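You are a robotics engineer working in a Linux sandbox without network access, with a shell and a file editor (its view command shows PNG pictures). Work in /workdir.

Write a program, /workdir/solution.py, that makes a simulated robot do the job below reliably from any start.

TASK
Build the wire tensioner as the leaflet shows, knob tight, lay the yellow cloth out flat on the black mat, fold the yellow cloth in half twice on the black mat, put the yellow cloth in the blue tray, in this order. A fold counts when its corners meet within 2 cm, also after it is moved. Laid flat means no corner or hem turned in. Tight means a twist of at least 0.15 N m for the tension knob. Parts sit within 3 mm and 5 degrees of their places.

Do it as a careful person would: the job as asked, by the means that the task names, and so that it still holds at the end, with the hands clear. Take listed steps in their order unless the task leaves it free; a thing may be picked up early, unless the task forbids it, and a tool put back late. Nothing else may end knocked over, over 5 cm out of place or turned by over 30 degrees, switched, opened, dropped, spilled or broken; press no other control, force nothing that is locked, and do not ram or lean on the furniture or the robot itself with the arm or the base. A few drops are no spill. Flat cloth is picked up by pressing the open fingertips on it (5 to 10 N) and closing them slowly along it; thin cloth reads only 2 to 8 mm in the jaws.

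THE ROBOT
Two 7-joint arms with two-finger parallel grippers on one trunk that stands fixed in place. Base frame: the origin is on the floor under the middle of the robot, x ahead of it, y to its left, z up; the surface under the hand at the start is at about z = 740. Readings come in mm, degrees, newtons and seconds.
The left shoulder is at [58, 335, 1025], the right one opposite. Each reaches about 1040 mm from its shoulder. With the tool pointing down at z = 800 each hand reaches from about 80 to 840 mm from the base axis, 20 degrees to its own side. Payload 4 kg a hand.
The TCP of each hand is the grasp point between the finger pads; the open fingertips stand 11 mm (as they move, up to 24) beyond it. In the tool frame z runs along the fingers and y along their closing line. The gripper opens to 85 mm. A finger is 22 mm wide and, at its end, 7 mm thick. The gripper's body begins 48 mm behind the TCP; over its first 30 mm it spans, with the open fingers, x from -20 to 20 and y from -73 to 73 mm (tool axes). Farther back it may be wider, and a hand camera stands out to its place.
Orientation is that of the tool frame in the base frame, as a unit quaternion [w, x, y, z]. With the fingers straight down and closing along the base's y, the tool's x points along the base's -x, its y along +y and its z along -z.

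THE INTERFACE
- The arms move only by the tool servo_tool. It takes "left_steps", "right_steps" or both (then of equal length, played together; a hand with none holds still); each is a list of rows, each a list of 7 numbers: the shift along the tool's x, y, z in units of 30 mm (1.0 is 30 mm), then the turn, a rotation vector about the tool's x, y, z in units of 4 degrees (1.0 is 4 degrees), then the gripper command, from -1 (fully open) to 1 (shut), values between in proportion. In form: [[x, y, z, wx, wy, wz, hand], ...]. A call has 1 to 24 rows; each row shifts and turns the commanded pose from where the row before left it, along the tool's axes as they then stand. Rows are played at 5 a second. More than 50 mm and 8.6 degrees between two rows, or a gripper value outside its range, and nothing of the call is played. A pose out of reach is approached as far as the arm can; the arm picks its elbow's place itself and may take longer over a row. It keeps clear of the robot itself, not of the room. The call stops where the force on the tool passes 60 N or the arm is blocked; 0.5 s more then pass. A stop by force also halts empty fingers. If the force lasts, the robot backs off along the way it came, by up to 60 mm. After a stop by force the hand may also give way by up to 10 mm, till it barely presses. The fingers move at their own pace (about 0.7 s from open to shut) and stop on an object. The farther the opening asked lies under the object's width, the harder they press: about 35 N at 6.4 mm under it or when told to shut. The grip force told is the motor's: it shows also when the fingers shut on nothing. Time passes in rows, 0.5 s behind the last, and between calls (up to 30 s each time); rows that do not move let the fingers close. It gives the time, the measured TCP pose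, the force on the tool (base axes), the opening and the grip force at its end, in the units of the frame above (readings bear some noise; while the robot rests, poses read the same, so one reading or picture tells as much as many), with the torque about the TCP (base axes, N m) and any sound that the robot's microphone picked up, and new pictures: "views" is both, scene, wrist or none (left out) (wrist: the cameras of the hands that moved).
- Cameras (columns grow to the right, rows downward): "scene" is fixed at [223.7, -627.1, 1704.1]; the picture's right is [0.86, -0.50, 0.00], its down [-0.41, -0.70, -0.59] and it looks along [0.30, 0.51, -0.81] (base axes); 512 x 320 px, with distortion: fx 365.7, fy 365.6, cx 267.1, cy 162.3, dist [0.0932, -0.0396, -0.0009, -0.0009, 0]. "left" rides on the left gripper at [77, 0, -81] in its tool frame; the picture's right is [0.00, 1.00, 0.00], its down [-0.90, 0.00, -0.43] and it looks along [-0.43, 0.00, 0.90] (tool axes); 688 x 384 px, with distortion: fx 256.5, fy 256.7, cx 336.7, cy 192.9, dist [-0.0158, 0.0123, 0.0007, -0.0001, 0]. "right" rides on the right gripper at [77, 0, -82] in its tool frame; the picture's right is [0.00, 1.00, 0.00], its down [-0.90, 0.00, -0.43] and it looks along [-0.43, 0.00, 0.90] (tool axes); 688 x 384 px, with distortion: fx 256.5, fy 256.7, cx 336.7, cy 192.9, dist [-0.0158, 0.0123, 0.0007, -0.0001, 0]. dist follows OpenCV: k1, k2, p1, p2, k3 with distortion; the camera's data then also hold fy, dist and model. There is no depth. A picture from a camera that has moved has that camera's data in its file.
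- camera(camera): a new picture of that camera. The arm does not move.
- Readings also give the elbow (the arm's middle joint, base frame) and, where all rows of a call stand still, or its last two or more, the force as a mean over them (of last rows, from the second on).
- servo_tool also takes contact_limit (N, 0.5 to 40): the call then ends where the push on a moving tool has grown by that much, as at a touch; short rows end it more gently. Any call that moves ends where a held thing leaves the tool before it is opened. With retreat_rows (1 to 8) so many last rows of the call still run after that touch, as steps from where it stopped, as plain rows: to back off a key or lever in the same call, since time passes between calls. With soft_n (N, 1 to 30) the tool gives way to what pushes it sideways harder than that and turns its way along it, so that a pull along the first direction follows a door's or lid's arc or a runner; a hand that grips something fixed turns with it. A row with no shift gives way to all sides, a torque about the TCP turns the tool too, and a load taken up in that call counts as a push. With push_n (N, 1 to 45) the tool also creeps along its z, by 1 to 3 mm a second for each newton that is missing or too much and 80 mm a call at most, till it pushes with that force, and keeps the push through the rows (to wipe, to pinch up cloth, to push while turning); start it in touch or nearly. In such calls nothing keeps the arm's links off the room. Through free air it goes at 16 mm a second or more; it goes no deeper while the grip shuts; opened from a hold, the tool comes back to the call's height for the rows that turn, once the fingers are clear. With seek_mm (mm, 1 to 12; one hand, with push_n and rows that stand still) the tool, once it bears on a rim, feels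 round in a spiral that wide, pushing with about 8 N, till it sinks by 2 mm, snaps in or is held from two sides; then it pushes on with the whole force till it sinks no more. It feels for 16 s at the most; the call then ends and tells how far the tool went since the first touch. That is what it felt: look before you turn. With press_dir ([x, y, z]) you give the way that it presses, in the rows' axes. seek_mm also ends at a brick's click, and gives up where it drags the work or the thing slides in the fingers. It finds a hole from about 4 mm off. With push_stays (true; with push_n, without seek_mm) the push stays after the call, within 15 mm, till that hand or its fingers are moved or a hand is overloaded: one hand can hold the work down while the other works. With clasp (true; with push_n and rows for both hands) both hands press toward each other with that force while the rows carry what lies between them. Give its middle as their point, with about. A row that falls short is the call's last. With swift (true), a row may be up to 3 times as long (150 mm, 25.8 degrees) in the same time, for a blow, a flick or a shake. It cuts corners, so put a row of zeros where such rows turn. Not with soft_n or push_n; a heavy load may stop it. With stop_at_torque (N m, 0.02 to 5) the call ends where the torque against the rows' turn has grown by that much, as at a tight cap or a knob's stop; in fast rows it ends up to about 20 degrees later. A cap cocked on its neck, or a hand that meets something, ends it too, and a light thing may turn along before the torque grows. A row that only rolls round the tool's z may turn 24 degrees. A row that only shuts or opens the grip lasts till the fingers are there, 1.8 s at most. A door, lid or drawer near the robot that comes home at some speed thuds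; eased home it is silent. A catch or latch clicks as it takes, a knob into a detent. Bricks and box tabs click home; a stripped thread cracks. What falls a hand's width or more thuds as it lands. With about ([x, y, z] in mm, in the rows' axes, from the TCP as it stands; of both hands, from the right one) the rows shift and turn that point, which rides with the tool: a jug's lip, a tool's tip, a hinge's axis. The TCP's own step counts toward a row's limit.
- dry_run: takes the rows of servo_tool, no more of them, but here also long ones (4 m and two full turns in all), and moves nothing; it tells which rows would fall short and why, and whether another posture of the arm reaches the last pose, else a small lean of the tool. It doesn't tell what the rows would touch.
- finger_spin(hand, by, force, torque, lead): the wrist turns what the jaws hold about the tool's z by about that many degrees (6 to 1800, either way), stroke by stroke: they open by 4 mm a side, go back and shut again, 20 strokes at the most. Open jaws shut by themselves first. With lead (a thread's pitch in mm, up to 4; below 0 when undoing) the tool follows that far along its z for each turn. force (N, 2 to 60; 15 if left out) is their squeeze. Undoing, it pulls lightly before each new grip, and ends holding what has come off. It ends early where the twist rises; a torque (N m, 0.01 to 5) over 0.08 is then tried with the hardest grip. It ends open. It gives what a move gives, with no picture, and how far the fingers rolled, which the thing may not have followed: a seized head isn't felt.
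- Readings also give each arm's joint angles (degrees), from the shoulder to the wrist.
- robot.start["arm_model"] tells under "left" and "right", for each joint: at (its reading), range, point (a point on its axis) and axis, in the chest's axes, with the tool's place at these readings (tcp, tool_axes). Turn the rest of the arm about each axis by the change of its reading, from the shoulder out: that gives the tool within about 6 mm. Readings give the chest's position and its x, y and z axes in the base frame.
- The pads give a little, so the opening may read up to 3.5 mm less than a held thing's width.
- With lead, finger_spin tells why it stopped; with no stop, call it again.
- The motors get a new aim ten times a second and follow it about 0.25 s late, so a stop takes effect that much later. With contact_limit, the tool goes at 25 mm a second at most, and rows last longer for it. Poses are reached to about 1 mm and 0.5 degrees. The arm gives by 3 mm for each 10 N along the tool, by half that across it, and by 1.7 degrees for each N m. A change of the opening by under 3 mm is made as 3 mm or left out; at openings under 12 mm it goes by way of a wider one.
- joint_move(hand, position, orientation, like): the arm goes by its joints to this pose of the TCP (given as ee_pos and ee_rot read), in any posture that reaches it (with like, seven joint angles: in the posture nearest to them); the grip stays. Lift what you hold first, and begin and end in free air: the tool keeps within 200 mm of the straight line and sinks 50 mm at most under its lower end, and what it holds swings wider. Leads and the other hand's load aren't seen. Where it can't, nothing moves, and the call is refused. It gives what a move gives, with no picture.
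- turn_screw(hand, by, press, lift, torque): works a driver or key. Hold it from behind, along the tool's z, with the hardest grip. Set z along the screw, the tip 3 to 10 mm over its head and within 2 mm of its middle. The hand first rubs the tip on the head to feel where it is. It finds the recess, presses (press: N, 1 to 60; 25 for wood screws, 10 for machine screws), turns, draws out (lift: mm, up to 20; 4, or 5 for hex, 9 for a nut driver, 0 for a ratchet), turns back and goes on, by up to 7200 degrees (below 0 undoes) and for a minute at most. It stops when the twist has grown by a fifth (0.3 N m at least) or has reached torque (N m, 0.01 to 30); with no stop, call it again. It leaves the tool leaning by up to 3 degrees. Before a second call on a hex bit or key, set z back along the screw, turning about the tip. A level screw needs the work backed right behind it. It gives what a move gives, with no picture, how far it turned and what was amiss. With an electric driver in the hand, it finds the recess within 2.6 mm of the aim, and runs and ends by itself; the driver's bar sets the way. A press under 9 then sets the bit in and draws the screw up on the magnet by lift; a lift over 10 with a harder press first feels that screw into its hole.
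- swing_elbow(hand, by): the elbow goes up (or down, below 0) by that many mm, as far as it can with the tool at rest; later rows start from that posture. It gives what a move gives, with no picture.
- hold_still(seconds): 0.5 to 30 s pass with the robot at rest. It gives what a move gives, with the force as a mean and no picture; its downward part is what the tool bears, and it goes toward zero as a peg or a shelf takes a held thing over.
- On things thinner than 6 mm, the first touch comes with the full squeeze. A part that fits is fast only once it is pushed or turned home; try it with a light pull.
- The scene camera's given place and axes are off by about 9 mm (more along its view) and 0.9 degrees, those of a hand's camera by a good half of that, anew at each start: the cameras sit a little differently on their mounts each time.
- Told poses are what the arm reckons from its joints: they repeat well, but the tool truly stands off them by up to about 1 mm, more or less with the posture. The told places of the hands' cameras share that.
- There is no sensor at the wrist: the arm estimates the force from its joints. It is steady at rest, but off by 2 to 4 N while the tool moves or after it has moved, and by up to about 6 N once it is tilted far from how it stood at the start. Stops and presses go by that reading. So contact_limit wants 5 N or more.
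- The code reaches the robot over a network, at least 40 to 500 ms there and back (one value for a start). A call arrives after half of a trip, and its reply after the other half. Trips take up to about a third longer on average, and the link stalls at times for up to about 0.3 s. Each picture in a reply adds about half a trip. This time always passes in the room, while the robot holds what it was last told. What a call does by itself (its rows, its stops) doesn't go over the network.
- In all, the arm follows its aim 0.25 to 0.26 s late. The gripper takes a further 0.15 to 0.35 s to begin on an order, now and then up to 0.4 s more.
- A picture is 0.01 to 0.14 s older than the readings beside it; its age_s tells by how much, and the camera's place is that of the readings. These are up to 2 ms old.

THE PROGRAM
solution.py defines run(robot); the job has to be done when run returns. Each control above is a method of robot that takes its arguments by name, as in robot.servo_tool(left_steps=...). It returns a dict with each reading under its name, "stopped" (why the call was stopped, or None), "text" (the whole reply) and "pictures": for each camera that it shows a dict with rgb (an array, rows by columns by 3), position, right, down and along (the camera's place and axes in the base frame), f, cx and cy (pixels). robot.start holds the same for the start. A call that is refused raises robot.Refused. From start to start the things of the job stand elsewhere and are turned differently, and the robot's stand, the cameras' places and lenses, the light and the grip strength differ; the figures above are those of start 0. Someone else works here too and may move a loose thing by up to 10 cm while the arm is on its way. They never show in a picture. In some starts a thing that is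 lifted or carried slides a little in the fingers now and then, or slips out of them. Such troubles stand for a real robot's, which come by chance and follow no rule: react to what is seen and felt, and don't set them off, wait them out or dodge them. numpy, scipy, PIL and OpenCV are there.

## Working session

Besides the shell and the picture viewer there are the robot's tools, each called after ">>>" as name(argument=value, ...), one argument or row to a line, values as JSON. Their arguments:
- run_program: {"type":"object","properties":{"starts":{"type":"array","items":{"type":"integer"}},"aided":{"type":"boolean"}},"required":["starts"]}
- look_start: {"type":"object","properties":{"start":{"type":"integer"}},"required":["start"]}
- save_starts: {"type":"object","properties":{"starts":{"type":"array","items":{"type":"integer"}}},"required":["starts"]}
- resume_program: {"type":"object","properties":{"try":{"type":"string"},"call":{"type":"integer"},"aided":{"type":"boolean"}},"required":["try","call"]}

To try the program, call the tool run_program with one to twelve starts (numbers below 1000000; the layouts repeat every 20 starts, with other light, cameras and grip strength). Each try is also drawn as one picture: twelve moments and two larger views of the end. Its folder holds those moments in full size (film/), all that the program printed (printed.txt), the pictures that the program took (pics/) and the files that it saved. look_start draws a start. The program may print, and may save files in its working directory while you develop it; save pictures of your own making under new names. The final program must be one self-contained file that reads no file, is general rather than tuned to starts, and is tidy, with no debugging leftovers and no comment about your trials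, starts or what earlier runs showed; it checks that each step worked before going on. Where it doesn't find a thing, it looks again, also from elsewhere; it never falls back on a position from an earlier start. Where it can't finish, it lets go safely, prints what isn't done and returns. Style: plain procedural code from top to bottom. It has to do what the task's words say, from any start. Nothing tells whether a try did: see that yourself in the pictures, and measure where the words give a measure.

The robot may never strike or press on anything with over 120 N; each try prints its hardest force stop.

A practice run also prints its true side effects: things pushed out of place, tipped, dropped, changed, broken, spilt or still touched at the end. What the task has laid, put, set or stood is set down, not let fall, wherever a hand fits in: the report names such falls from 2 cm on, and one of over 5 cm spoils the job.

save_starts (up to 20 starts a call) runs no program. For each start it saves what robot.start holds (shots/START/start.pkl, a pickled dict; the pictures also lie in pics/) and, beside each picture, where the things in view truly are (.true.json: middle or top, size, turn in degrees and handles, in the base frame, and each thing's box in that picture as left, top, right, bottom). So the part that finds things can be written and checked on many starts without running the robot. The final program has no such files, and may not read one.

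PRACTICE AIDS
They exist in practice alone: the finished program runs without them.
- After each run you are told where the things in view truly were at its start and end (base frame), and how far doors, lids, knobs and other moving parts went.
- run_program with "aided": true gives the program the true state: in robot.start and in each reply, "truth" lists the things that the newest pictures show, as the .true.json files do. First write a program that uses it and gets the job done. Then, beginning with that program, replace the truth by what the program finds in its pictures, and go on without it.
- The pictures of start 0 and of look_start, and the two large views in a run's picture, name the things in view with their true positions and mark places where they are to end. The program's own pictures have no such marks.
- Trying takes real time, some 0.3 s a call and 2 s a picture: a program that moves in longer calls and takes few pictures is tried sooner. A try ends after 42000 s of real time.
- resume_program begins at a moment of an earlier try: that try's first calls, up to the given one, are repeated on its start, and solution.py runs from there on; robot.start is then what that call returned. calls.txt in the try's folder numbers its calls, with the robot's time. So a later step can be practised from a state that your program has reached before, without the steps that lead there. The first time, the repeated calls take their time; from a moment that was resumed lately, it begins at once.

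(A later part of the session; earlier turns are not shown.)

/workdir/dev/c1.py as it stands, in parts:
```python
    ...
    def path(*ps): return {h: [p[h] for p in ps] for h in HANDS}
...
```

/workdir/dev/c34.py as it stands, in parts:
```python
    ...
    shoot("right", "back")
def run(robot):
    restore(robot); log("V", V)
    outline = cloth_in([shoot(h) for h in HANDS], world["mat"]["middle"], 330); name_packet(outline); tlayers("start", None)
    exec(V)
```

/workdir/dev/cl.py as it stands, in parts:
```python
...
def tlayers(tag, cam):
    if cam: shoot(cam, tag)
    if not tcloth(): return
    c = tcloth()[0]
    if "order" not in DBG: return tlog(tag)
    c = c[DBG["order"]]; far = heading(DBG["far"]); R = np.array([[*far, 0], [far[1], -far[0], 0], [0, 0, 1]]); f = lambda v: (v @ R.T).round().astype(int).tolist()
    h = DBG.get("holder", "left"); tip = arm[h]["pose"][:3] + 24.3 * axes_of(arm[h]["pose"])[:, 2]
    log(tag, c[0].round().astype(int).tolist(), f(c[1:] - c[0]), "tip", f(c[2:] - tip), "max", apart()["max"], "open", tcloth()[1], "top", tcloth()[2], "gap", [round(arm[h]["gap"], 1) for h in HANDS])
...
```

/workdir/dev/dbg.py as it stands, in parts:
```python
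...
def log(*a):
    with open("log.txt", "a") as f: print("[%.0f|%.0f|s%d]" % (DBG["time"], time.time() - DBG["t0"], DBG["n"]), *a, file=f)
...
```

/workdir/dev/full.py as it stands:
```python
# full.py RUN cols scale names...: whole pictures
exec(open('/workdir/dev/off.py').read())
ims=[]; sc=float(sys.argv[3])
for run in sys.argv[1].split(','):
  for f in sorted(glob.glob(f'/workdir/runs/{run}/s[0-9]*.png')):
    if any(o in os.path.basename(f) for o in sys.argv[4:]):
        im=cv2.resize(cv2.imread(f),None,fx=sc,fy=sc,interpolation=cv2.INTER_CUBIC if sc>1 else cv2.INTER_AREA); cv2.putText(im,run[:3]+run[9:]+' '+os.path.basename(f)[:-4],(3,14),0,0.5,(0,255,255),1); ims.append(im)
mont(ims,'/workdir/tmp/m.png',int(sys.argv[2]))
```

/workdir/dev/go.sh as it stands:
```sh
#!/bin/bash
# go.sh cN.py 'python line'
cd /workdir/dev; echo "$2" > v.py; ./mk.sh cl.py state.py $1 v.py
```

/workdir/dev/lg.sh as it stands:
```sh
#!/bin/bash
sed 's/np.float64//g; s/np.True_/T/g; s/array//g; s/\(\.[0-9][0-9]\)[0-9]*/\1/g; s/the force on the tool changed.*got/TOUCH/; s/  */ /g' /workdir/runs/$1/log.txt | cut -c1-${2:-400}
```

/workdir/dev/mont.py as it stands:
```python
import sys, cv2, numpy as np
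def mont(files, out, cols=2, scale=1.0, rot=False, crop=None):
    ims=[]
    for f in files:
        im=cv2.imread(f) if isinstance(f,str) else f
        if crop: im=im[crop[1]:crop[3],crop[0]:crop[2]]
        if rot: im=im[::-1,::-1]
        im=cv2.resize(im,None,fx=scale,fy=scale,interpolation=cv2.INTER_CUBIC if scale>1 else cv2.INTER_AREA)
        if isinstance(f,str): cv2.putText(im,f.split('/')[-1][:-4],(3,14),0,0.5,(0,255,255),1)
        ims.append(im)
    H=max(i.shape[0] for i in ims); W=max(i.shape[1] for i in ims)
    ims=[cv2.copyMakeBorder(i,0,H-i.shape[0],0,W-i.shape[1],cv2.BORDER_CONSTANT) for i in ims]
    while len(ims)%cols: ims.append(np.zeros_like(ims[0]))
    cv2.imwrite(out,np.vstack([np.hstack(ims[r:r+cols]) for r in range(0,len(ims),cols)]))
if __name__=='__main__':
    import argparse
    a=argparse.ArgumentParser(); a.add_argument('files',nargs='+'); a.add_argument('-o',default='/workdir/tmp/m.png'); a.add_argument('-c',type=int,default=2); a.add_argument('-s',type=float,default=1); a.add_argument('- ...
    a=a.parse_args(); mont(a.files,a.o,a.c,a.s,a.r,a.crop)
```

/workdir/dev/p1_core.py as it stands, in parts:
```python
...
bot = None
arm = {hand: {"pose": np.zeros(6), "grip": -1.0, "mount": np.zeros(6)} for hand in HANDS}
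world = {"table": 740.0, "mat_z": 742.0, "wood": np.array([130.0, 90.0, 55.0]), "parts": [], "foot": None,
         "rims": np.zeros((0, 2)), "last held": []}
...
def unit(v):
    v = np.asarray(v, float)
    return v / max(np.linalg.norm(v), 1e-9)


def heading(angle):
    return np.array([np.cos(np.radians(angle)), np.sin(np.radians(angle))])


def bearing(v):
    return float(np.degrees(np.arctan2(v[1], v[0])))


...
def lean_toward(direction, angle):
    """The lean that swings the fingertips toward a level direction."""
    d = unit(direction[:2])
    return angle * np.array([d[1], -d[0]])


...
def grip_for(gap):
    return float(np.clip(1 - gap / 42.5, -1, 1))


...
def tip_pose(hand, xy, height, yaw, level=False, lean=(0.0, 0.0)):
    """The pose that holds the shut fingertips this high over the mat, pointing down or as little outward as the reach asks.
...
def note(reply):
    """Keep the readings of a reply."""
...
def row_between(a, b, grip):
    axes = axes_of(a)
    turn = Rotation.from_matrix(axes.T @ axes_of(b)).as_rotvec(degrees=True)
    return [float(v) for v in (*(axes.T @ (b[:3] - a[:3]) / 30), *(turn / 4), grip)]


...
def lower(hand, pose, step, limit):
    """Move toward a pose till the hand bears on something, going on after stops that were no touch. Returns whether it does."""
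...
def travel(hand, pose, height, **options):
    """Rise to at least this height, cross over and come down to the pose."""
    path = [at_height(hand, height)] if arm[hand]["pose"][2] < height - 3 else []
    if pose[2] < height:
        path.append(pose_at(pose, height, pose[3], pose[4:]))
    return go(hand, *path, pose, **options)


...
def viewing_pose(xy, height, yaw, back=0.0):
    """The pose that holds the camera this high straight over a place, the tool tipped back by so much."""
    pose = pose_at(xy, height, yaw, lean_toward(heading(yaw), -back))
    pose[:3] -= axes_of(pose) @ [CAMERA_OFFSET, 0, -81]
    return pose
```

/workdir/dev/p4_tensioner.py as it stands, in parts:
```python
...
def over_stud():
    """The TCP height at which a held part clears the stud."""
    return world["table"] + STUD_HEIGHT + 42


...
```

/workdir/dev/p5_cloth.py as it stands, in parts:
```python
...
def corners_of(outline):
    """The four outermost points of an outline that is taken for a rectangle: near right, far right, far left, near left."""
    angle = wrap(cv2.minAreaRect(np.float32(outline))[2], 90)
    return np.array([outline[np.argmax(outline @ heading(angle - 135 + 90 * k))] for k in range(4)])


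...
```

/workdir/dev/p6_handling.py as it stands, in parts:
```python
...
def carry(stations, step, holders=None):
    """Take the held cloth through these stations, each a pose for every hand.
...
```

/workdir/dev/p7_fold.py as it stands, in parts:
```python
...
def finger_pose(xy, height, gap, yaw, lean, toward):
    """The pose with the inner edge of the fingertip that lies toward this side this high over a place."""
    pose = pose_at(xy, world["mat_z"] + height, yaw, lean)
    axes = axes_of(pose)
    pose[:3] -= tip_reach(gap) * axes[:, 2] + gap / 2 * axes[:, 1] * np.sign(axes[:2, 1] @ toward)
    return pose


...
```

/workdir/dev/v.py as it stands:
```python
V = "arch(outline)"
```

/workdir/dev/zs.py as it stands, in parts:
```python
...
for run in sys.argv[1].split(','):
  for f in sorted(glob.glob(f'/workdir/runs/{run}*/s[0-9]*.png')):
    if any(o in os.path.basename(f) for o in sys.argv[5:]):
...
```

View /workdir/tmp/m.png

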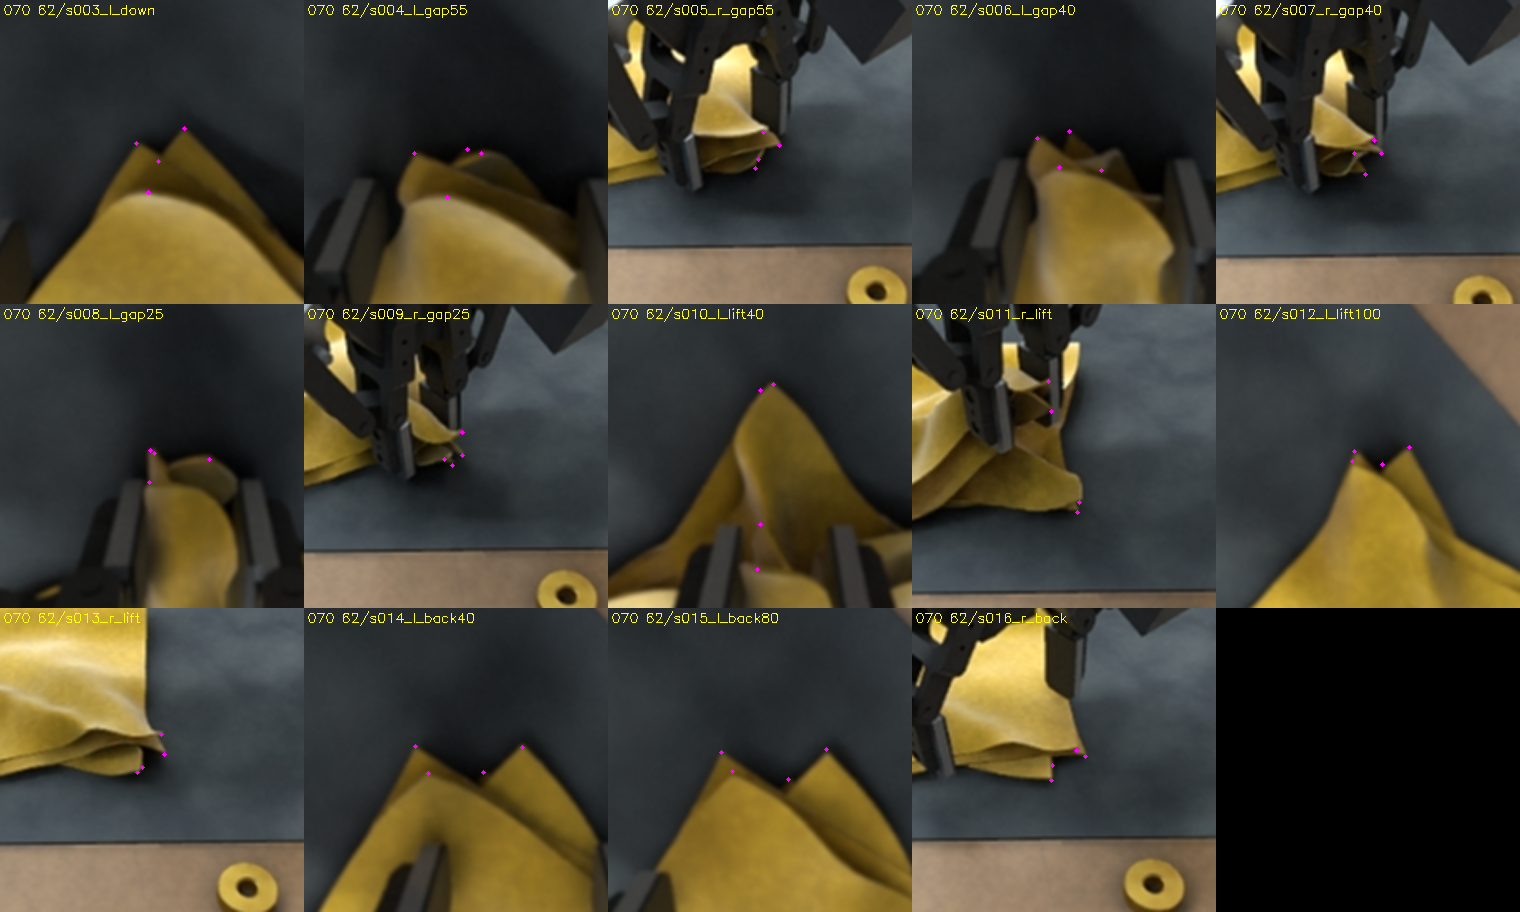

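```bash
cd /workdir/dev; ls ../runs/067_start62/*.png ../runs/060_start62/*.png | xargs -n1 basename | tr '\n' ' '; ./lg.sh 067_start62 200 | tail -12;  ./lg.sh 060_start62 200; cat off.py; python3 full.py 067_start62,068_start62 3 0.75 s012 s013 s014
```

```text
film.png s001_l_run.png s002_r_run.png s003_l_find_tray.png s004_r_look_at_end.png s005_r_under.png s006_l_under.png s007_r_slid.png s008_l_slid.png s009_r_shut.png s010_l_shut.png s011_l_lift50.png s012_l_lift150.png s013_l_lift235.png s014_l_lay240.png s015_l_lay180.png s016_l_lay95.png s017_l_lay35.png s018_l_lay10.png s019_l_off.png film.png s001_l_run.png s002_r_run.png s003_l_free_corner.png s004_l_under.png s005_l_slid.png s006_l_shut.png s007_l_corner_below.png s008_r_end.png s009_l_lean.png s010_l_look_at_mat.png s011_r_look_at_mat.png s012_r_free_corner.png s013_r_under.png s014_r_slid.png s015_r_shut.png s016_l_look_at_mat.png s017_r_look_at_mat.png s018_r_free_corner.png s019_r_under.png s020_r_slid.png s021_r_shut.png s022_l_find_tray.png s023_r_laid.png s024_r_off.png s025_l_find_tray.png s026_l_find_tray.png [370|426|s20] slid [593, -67, 743] [[4, 5, 4], [-35, 2, 18], [-7, 26, 45]] tip [[-6, 20, -1], [22, 44, 26]] max 53 open 0.25 top 858.0 gap [9.1, 29.5]
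[371|437|s21] shut [595, -70, 743] [[1, -4, 15], [-39, 0, 17], [-10, 25, 50]] tip [[-10, 11, 6], [20, 36, 39]] max 57 open 0.23 top 856.0 gap [9.1, 3.6]
[378|474|s22] tray {'middle': ([473.8, 446. ]), 'sides': ([241.4, 221.5]), 'yaw': 5.71}
[391|534|s22] short [(([ 523., 387., 772., -174., 40., 4.]), ([ 398., 495., 1010., -174., 44., 2.]), ([ 60., 73., -22., 1., -1., 69., -54.]))] 
[391|535|s23] laid [441, 472, 745] [[-4, 31, 0], [-52, -34, 255], [-27, -8, 291]] tip [[-12, 9, 8], [12, 36, 44]] max 294 open 0.14 top 1036.0 gap [85.2, 3.6]
[393|543|s24] off [438, 469, 745] [[-2, 32, 2], [-25, -48, 36], [4, -1, 2]] tip [[11, 0, -213], [40, 47, -247]] max 90 open 0.18 top 810.0 gap [85.2, 18.5]
[401|549|s25] tray {'middle': ([473.7, 445.8]), 'sides': ([241.2, 221.5]), 'yaw': 5.71}
[401|549|s25] TRAY [438, 469, 745] [[-2, 32, 2], [-25, -48, 36], [4, -1, 2]] tip [[130, -935, -256], [159, -888, -290]] max 90 open 0.18 top 810.0 gap [85.2, 26.4]
[401|549|s25] folded? [-70.3 -41.2 -32.9 -54.9] 0.43 35.2 False
[401|549|s25] inside -57
[413|569|s26] tray {'middle': ([473.7, 446. ]), 'sides': ([241.1, 221.7]), 'yaw': 5.61}
[413|569|s26] END [438, 469, 745] [[-2, 32, 0], [-25, -48, 36], [5, 0, 2]] tip [[130, -935, -256], [160, -888, -290]] max 90 open 0.18 top 810.0 gap [85.2, 26.4]
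[288|1|s0] V {'height': 100, 'tilt': 40, 'along': 22, 'depth': 24}
[288|2|s2] start [591, -96, 743] [[5, -8, 1], [1, 3, 3], [3, 8, 9]] max 18 open 0.28 top 765.0 gap [85.2, 85.2]
[294|5|s3] tray {'middle': ([473.4, 446. ]), 'sides': ([242.4, 221.9]), 'yaw': 5.57}
[304|23|s3] edge True 4.1
[308|35|s4] raised [579, -111, 746] [[7, -6, 6], [4, 5, 4], [4, 12, 6]] max 18 open 0.21 top 858.0 gap [4.1, 85.2]
[308|35|s4] [([ 584.5, -111.8]), ([525.7, -89.3])]
[316|65|s4] [ 523.6 -104.9 784.8 -214.1 48.9 10.5] True True
[316|67|s5] under [579, -111, 746] [[8, -6, 6], [4, 5, 4], [4, 12, 6]] max 18 open 0.21 top 858.0 gap [4.1, 70.1]
[320|89|s7] slid [589, -104, 755] [[6, -7, 6], [1, 3, 2], [-1, 8, 3]] max 17 open 0.2 top 858.0 gap [4.1, 30.0]
[322|105|s9] shut [581, -101, 764] [[4, -7, 8], [1, 0, 2], [-2, 3, 1]] max 14 open 0.2 top 858.0 gap [4.1, 4.8]
[330|160|s11] lift50 [573, -96, 809] [[5, -7, 9], [1, 0, 3], [-1, 3, 0]] max 15 open 0.24 top 821.0 gap [85.2, 4.3]
[333|173|s12] lift150 [533, -64, 910] [[4, -6, 9], [1, 1, 2], [-2, 3, 0]] max 14 open 0.14 top 923.0 gap [85.2, 4.3]
[335|183|s13] lift235 [493, -35, 995] [[5, -5, 9], [1, 1, 2], [-1, 4, -1]] max 15 open 0.14 top 1007.0 gap [85.2, 4.3]
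[348|237|s14] lay240 [421, 501, 994] [[4, -8, 7], [1, 1, 2], [-1, 4, 1]] max 14 open 0.14 top 1007.0 gap [85.2, 4.3]
[350|249|s15] lay180 [436, 488, 930] [[4, -8, 8], [1, 0, 3], [-1, 4, 1]] max 15 open 0.15 top 943.0 gap [85.2, 4.3]
[353|259|s16] lay95 [495, 433, 848] [[4, -7, 8], [1, 1, 2], [-1, 4, 0]] max 14 open 0.19 top 859.0 gap [85.2, 4.3]
[354|268|s17] lay35 [534, 400, 788] [[4, -7, 8], [1, 1, 2], [-1, 4, 1]] max 14 open 0.25 top 800.0 gap [85.2, 4.3]
[356|275|s18] lay10 [547, 389, 770] [[4, -8, 8], [1, 0, 2], [-1, 3, 1]] max 14 open 0.26 top 783.0 gap [85.2, 4.3]
[359|289|s19] off [553, 370, 745] [[4, -12, 1], [2, 2, 3], [-1, 8, 9]] max 22 open 0.28 top 765.0 gap [85.2, 25.9]
# offline helpers: exec(open('/workdir/dev/off.py').read())
import glob, pickle, os, sys, time
sys.path.insert(0,'/workdir/dev')
for _f in sorted(glob.glob('/workdir/dev/p[0-9]*.py')): exec(compile(open(_f).read(),_f,'exec'))
from mont import mont
np.set_printoptions(precision=2, suppress=True, linewidth=200)
def log(*a): print(*a)
def load(f, state=False):
    f=f[:-4]; d=pickle.load(open(f+'.pkl','rb')); p=d['pic']; p['rgb']=np.ascontiguousarray(cv2.imread(f+'.png')[...,::-1]); p['truth']=d['truth']; p['file']=f
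    if state: arm.update(d['arm']); world.update(d['world'])
    return p
def pics(run, pat, state=False): return [load(f,state) for f in sorted(glob.glob(f'/workdir/runs/{run}/s[0-9]*{pat}*.png'))]
def bgr(a): return np.ascontiguousarray(np.clip(a,0,255).astype(np.uint8)[...,::-1])
import json
def start_pic(i,h='right'):
    s=pickle.load(open(f'/workdir/shots/{i}/start.pkl','rb')); p=dict(s['pictures'][h]); p.update(hand=h,gap=85.,file=f'shots/{i}')
    T={}
    for x in json.load(open(f'/workdir/shots/{i}/pics/000_{h}.true.json'))['things']: T.setdefault(x['name'],[]).append(x)
    p['truth']=T; return p
def calib(r):
    for h in HANDS: arm[h]['mount']=np.zeros(6)
    world['mat']=find_mat(pics(r,'wide'))
    for h in HANDS: arm[h]['mount']=fit_mount(pics(r,h[0]+'_cal')+pics(r,h[0]+'_wide'))[0]
def fused(P, z=742.5, half=290, scale=1.0):
    c=world['mat']['middle']; out=0; tot=0
    for p in P:
        rgb,v,o=top_view(p,c,half,z,scale); g=o+scale*np.moveaxis(np.indices(v.shape),0,-1)
        w=v*np.exp(-np.linalg.norm(g-p['position'][:2],axis=-1)/3).astype(np.float64); out=out+rgb*w[...,None]; tot=tot+w
    im=bgr(out/(tot[...,None]+1e-300))
    T=[p['truth']['yellow cloth'][0] for p in P if 'yellow cloth' in p['truth']]
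    if T:
        for i,k in enumerate(T[-1]['own_corners']):
            q=((np.array(k[:2])-o)/scale)[::-1].round().astype(int); cv2.circle(im,tuple(map(int,q)),4,(255,0,255),1); cv2.putText(im,str(i),(int(q[0])+5,int(q[1])),0,0.45,(255,255,0),1)
        cv2.putText(im,P[0]['file'].split('runs/')[1][:16]+' %.2f'%T[-1]['lies_open'],(3,14),0,0.5,(0,255,255),1)
    return im,o
```

View /workdir/tmp/m.png

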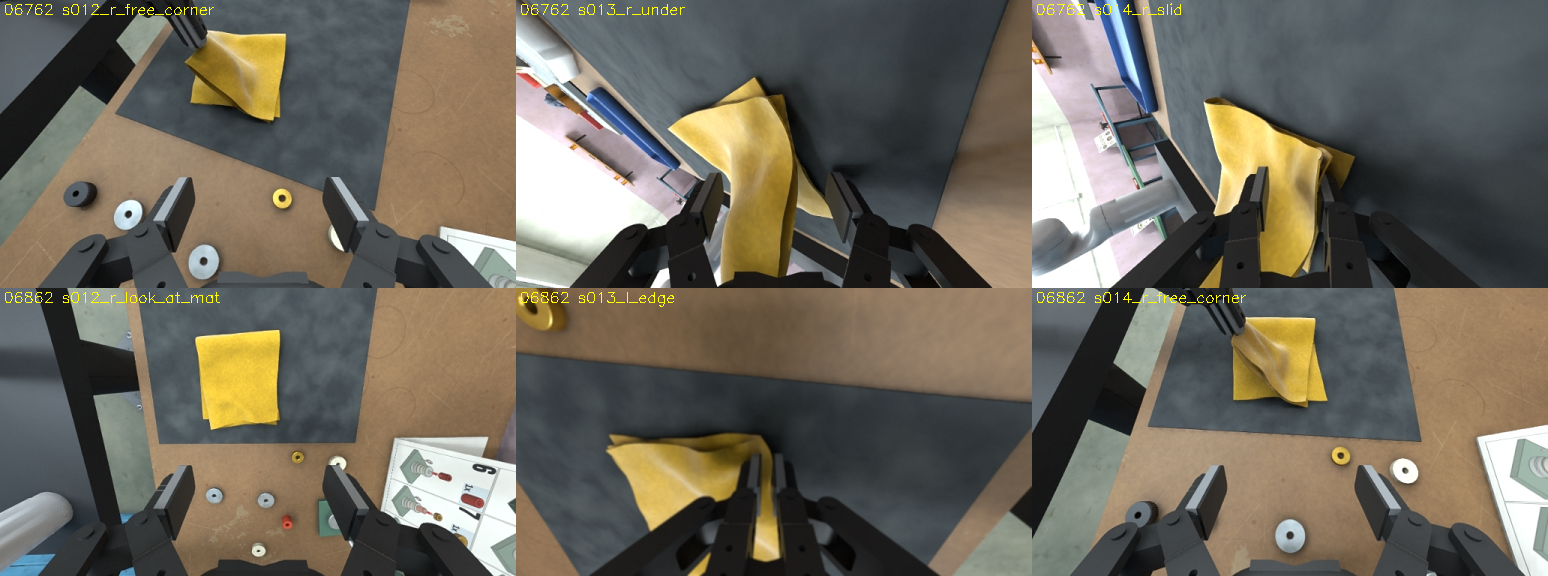

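```bash
cd /workdir/dev; python3 - <<'E'
s=open('c34.py').read()
s=s.replace('def run(robot):','''def edge2(hand, edge, inward, yaw, depth, clear, thick, force):
    spot, first = edge + depth * inward, depth + clear
    def pose_for(gap, height=0):
        return finger_pose(spot, height, gap, yaw, lean_toward(inward, min(np.degrees(thick / (gap + 7)), 10)), inward)
    arm[hand]["grip"] = grip_for(first)
    travel(hand, pose_for(first, 40), over_stud(), step=48)
    lower(hand, pose_for(first, 2), 5, 8); log("touch", arm[hand]["pose"][2] - pose_for(first)[2], arm[hand]["force"], arm[hand]["torque"])
    gaps = [first] * 4 + list(np.linspace(first, 0, 16)) + [0]
    rows = [row_between(pose_for(a), pose_for(b), grip_for(b)) for a, b in zip(gaps, gaps[1:])]
    arm[hand]["grip"] = 1.0
    note(bot.servo_tool(**{hand + "_steps": rows}, push_n=force)); log("swept", arm[hand]["pose"][2] - pose_for(0)[2])
def lifter(outline, inset=42, depth=45, clear=20, thick=3.5, force=10):
    c = corners_of(outline); free, creased = c[1], c[0]; far = unit(free - creased); inward, yaw = heading(bearing(far) + 90), bearing(far) + 90
    edge, shift = creased + inset * inward, 45 * far + 22 * inward
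    arm["right"]["grip"] = -1.0
    travel("right", viewing_pose((free + creased) / 2 - 200 * inward, world["table"] + 200, bearing(-inward), 62), over_stud(), step=48, within=15); tlayers("before", "right")
    edge2("left", edge, far, yaw, depth, clear, thick, force); tlayers("edge", "right")
    carry([{"left": tip_pose("left", edge + shift + (depth - 32) * far, 105 - 0.5 * (depth - 32), yaw, lean=lean_toward(far, 22) + lean_toward(inward, -20))}], 12); tlayers("raised", "right")
def run(robot):''')
open('c34.py','w').write(s)
E
./go.sh c34.py 'V = "lifter(outline)"'
```

```text
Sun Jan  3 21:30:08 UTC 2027
```

>>> resume_program(
  try="068_start62",
  call=134,
  aided=true,
)

```text
start 62: the program ran to its end; ended at 302 s after 12 calls; force stops 0; side effects: tn cloth is still touched; picture: runs/071_start62/film.png
truly, at the start (base frame, mm): tensioner foot middle [730.0, -352.0, 791.0], turned -84.0 degrees; pressure disc middle [565.0, -306.0, 744.0], turned -170.0 degrees; felt pad middle [549.0, -450.0, 745.0], turned -151.0 degrees; felt pad middle [720.0, -216.0, 745.0], turned -149.0 degrees; pressure disc middle [447.0, -293.0, 744.0], turned -89.0 degrees; buffer sleeve middle [615.0, -361.0, 751.0], turned -172.0 degrees; thrust collar middle [632.0, -200.0, 744.0], turned -26.0 degrees; tension knob middle [371.0, -294.0, 748.0], turned -21.0 degrees; yellow cloth middle [722.0, 377.0, 760.0], its own corners [[750.0, 453.0, 781.0], [636.0, 443.0, 745.0], [669.0, 293.0, 776.0], [785.0, 308.0, 745.0]], 25% lying open; black mat top [545.0, 50.0, 742.0], turned -90.0 degrees; tray top [473.0, 447.0, 744.0], turned -84.0 degrees; blue tray middle [473.0, 447.0, 752.0], turned -84.0 degrees
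truly, at the end (base frame, mm): tensioner foot middle [730.0, -352.0, 791.0], turned -84.0 degrees; pressure disc middle [565.0, -306.0, 744.0], turned -170.0 degrees; felt pad middle [549.0, -450.0, 745.0], turned -151.0 degrees; felt pad middle [720.0, -216.0, 745.0], turned -149.0 degrees; pressure disc middle [447.0, -293.0, 744.0], turned -89.0 degrees; thrust collar middle [632.0, -200.0, 744.0], turned -26.0 degrees; tension knob middle [371.0, -294.0, 748.0], turned -21.0 degrees; yellow cloth middle [521.0, -47.0, 791.0], its own corners [[526.0, -150.0, 757.0], [531.0, -139.0, 747.0], [543.0, -137.0, 794.0], [535.0, -144.0, 758.0]], 17% lying open; black mat top [545.0, 50.0, 742.0], turned -90.0 degrees; tray top [473.0, 447.0, 744.0], turned -84.0 degrees; tensioner leaflet middle [932.0, -369.0, 873.0], turned -90.0 degrees
```

```bash
cd /workdir/dev; ./lg.sh 071_start62 220; cat > cr.py <<'E'
# cr.py RUN[,RUN] cols x0,y0,x1,y1 zoom names...: fixed crop
exec(open('/workdir/dev/off.py').read())
ims=[]; x0,y0,x1,y1=map(int,sys.argv[3].split(',')); sc=float(sys.argv[4])
for run in sys.argv[1].split(','):
  for f in sorted(glob.glob(f'/workdir/runs/{run}*/s[0-9]*.png')):
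    if any(o in os.path.basename(f) for o in sys.argv[5:]):
        im=cv2.resize(cv2.imread(f)[y0:y1,x0:x1],None,fx=sc,fy=sc,interpolation=cv2.INTER_CUBIC if sc>1 else cv2.INTER_AREA); cv2.putText(im,f.split('runs/')[1].replace('_start',' ')[:-4],(3,14),0,0.45,(0,255,255),1); ims.append(im)
mont(ims,'/workdir/tmp/m.png',int(sys.argv[2]))
E
python3 cr.py 071 3 220,30,460,230 2.1 before edge raised
```

```text
[286|2|s0] V lifter(outline)
[286|3|s2] start [584, -117, 743] [[1, 12, 2], [8, 2, 2], [1, -1, 15]] tip [[26, 338, -258], [19, 336, -245]] max 18 open 0.28 top 763.0 gap [85.2, 85.2]
[289|5|s3] before [584, -117, 743] [[1, 12, 2], [8, 2, 2], [1, -1, 15]] tip [[26, 338, -258], [19, 336, -245]] max 18 open 0.28 top 763.0 gap [85.2, 85.2]
[294|11|s3] touch 3.48 [-2. -0.5 3.4] [ 0.1 -0.4 0.2]
[299|35|s3] swept 2.36
[299|36|s4] edge [594, -124, 743] [[1, 12, 2], [10, 1, 2], [-12, 6, 11]] tip [[110, 39, 1], [88, 45, 10]] max 25 open 0.22 top 770.0 gap [8.9, 85.2]
[302|53|s5] raised [531, -139, 747] [[-6, 11, 10], [4, 5, 11], [10, -1, 46]] tip [[26, 79, -81], [32, 72, -46]] max 47 open 0.17 top 874.0 gap [8.4, 85.2]
```

View /workdir/tmp/m.png

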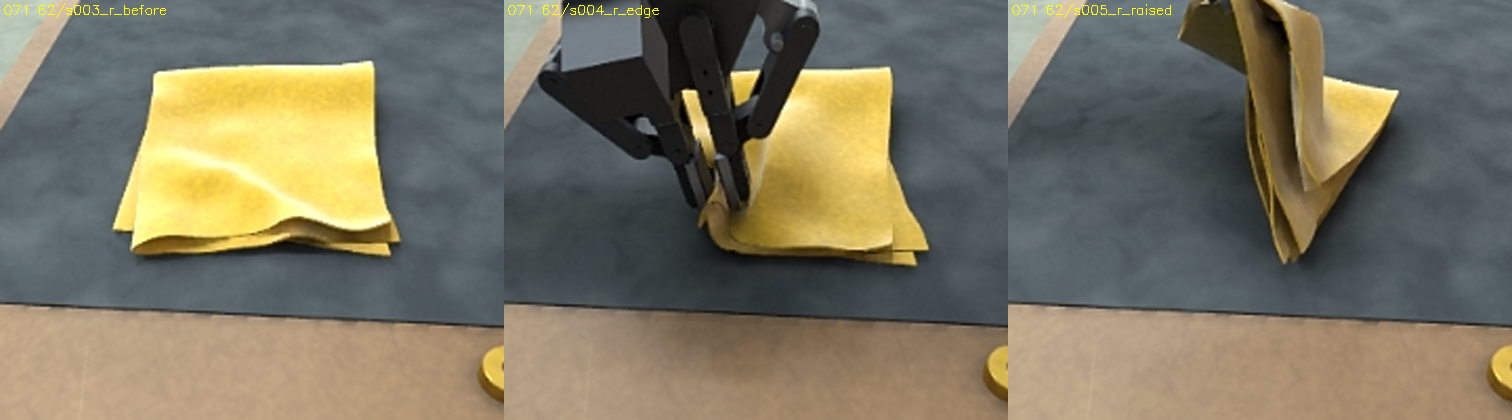

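```bash
cd /workdir/dev; python3 - <<'E'
s=open('c34.py').read()
s=s.replace('def run(robot):','''def arch2(outline, inset=45, depth=64, first=82, thick=3.5, force=7, stops=(56, 46, 36, 24, 60)):
    c = corners_of(outline); free, creased = c[1], c[0]; far = unit(free - creased); inward, yaw = heading(bearing(far) + 90), bearing(far) + 270
    spot = creased + inset * inward + depth * far; hand = "left"
    arm["right"]["grip"] = -1.0
    travel("right", viewing_pose((free + creased) / 2 - 215 * inward, world["table"] + 160, bearing(-inward), 75), over_stud(), step=48, within=15); tlayers("before", "right")
    def pose_for(gap, height=0):
        return finger_pose(spot, height, gap, yaw, lean_toward(far, min(np.degrees(thick / (gap + 7)), 10)), far)
    arm[hand]["grip"] = grip_for(first)
    travel(hand, pose_for(first, 40), over_stud(), step=48)
    lower(hand, pose_for(first, 2), 5, 8)
    for stop in stops:
        gaps = [first] * 3 + list(np.linspace(first, stop, 2 + abs(first - stop) // 4)) + [stop]
        rows = [row_between(pose_for(a), pose_for(b), grip_for(b)) for a, b in zip(gaps, gaps[1:])]
        arm[hand]["grip"] = grip_for(stop); first = stop
        note(bot.servo_tool(**{hand + "_steps": rows}, push_n=force)); tlayers("gap%d" % stop, "right")
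def run(robot):''')
open('c34.py','w').write(s)
E
./go.sh c34.py 'V = "arch2(outline)"'
```

```text
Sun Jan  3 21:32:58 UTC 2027
```

>>> resume_program(
  try="068_start62",
  call=134,
  aided=true,
)

```text
start 62: the program ran to its end; ended at 312 s after 19 calls; force stops 0; side effects: tn cloth is still touched; picture: runs/072_start62/film.png
truly, at the start (base frame, mm): tensioner foot middle [730.0, -352.0, 791.0], turned -84.0 degrees; pressure disc middle [565.0, -306.0, 744.0], turned -170.0 degrees; felt pad middle [549.0, -450.0, 745.0], turned -151.0 degrees; felt pad middle [720.0, -216.0, 745.0], turned -149.0 degrees; pressure disc middle [447.0, -293.0, 744.0], turned -89.0 degrees; buffer sleeve middle [615.0, -361.0, 751.0], turned -172.0 degrees; thrust collar middle [632.0, -200.0, 744.0], turned -26.0 degrees; tension knob middle [371.0, -294.0, 748.0], turned -21.0 degrees; yellow cloth middle [722.0, 377.0, 760.0], its own corners [[750.0, 453.0, 781.0], [636.0, 443.0, 745.0], [669.0, 293.0, 776.0], [785.0, 308.0, 745.0]], 25% lying open; black mat top [545.0, 50.0, 742.0], turned -90.0 degrees; tray top [473.0, 447.0, 744.0], turned -84.0 degrees; blue tray middle [473.0, 447.0, 752.0], turned -84.0 degrees
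truly, at the end (base frame, mm): tensioner foot middle [730.0, -352.0, 791.0], turned -84.0 degrees; pressure disc middle [565.0, -306.0, 744.0], turned -170.0 degrees; felt pad middle [720.0, -216.0, 745.0], turned -149.0 degrees; pressure disc middle [447.0, -293.0, 744.0], turned -89.0 degrees; buffer sleeve middle [615.0, -361.0, 751.0], turned -172.0 degrees; thrust collar middle [632.0, -200.0, 744.0], turned -26.0 degrees; tension knob middle [371.0, -294.0, 748.0], turned -21.0 degrees; yellow cloth middle [531.0, -46.0, 749.0], its own corners [[589.0, -137.0, 745.0], [589.0, -125.0, 743.0], [592.0, -125.0, 755.0], [599.0, -127.0, 745.0]], 25% lying open; black mat top [545.0, 50.0, 742.0], turned -90.0 degrees; tray top [473.0, 447.0, 744.0], turned -84.0 degrees; tensioner leaflet middle [932.0, -369.0, 873.0], turned -90.0 degrees
```

```bash
cd /workdir/dev; ./lg.sh 072_start62 220; python3 cr.py 072 3 220,20,460,200 2.1 before gap
```

```text
[286|1|s0] V arch2(outline)
[286|3|s2] start [584, -117, 743] [[1, 12, 2], [8, 2, 2], [1, -1, 15]] tip [[26, 338, -258], [19, 336, -245]] max 18 open 0.28 top 763.0 gap [85.2, 85.2]
[289|5|s3] before [584, -117, 743] [[1, 12, 2], [8, 2, 2], [1, -1, 15]] tip [[26, 338, -258], [19, 336, -245]] max 18 open 0.28 top 763.0 gap [85.2, 85.2]
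[301|23|s4] gap56 [581, -119, 743] [[1, 11, 2], [8, 2, 2], [1, -5, 18]] tip [[107, 38, 6], [100, 31, 22]] max 23 open 0.26 top 766.0 gap [55.9, 85.2]
[303|30|s5] gap46 [581, -119, 743] [[1, 12, 2], [8, 2, 2], [1, -5, 18]] tip [[101, 38, 4], [95, 31, 20]] max 23 open 0.25 top 769.0 gap [46.8, 85.2]
[305|37|s6] gap36 [582, -119, 743] [[1, 12, 2], [9, 2, 2], [2, -4, 18]] tip [[97, 38, 3], [91, 32, 19]] max 23 open 0.25 top 769.0 gap [35.3, 85.2]
[308|50|s7] gap24 [582, -127, 743] [[-2, 12, 1], [10, 3, 2], [3, 0, 13]] tip [[91, 47, 1], [84, 45, 12]] max 17 open 0.23 top 777.0 gap [17.5, 85.2]
[312|63|s8] gap60 [589, -125, 743] [[-1, 12, 2], [10, 3, 2], [3, 0, 12]] tip [[114, 46, 7], [107, 43, 17]] max 16 open 0.25 top 770.0 gap [61.7, 85.2]
```

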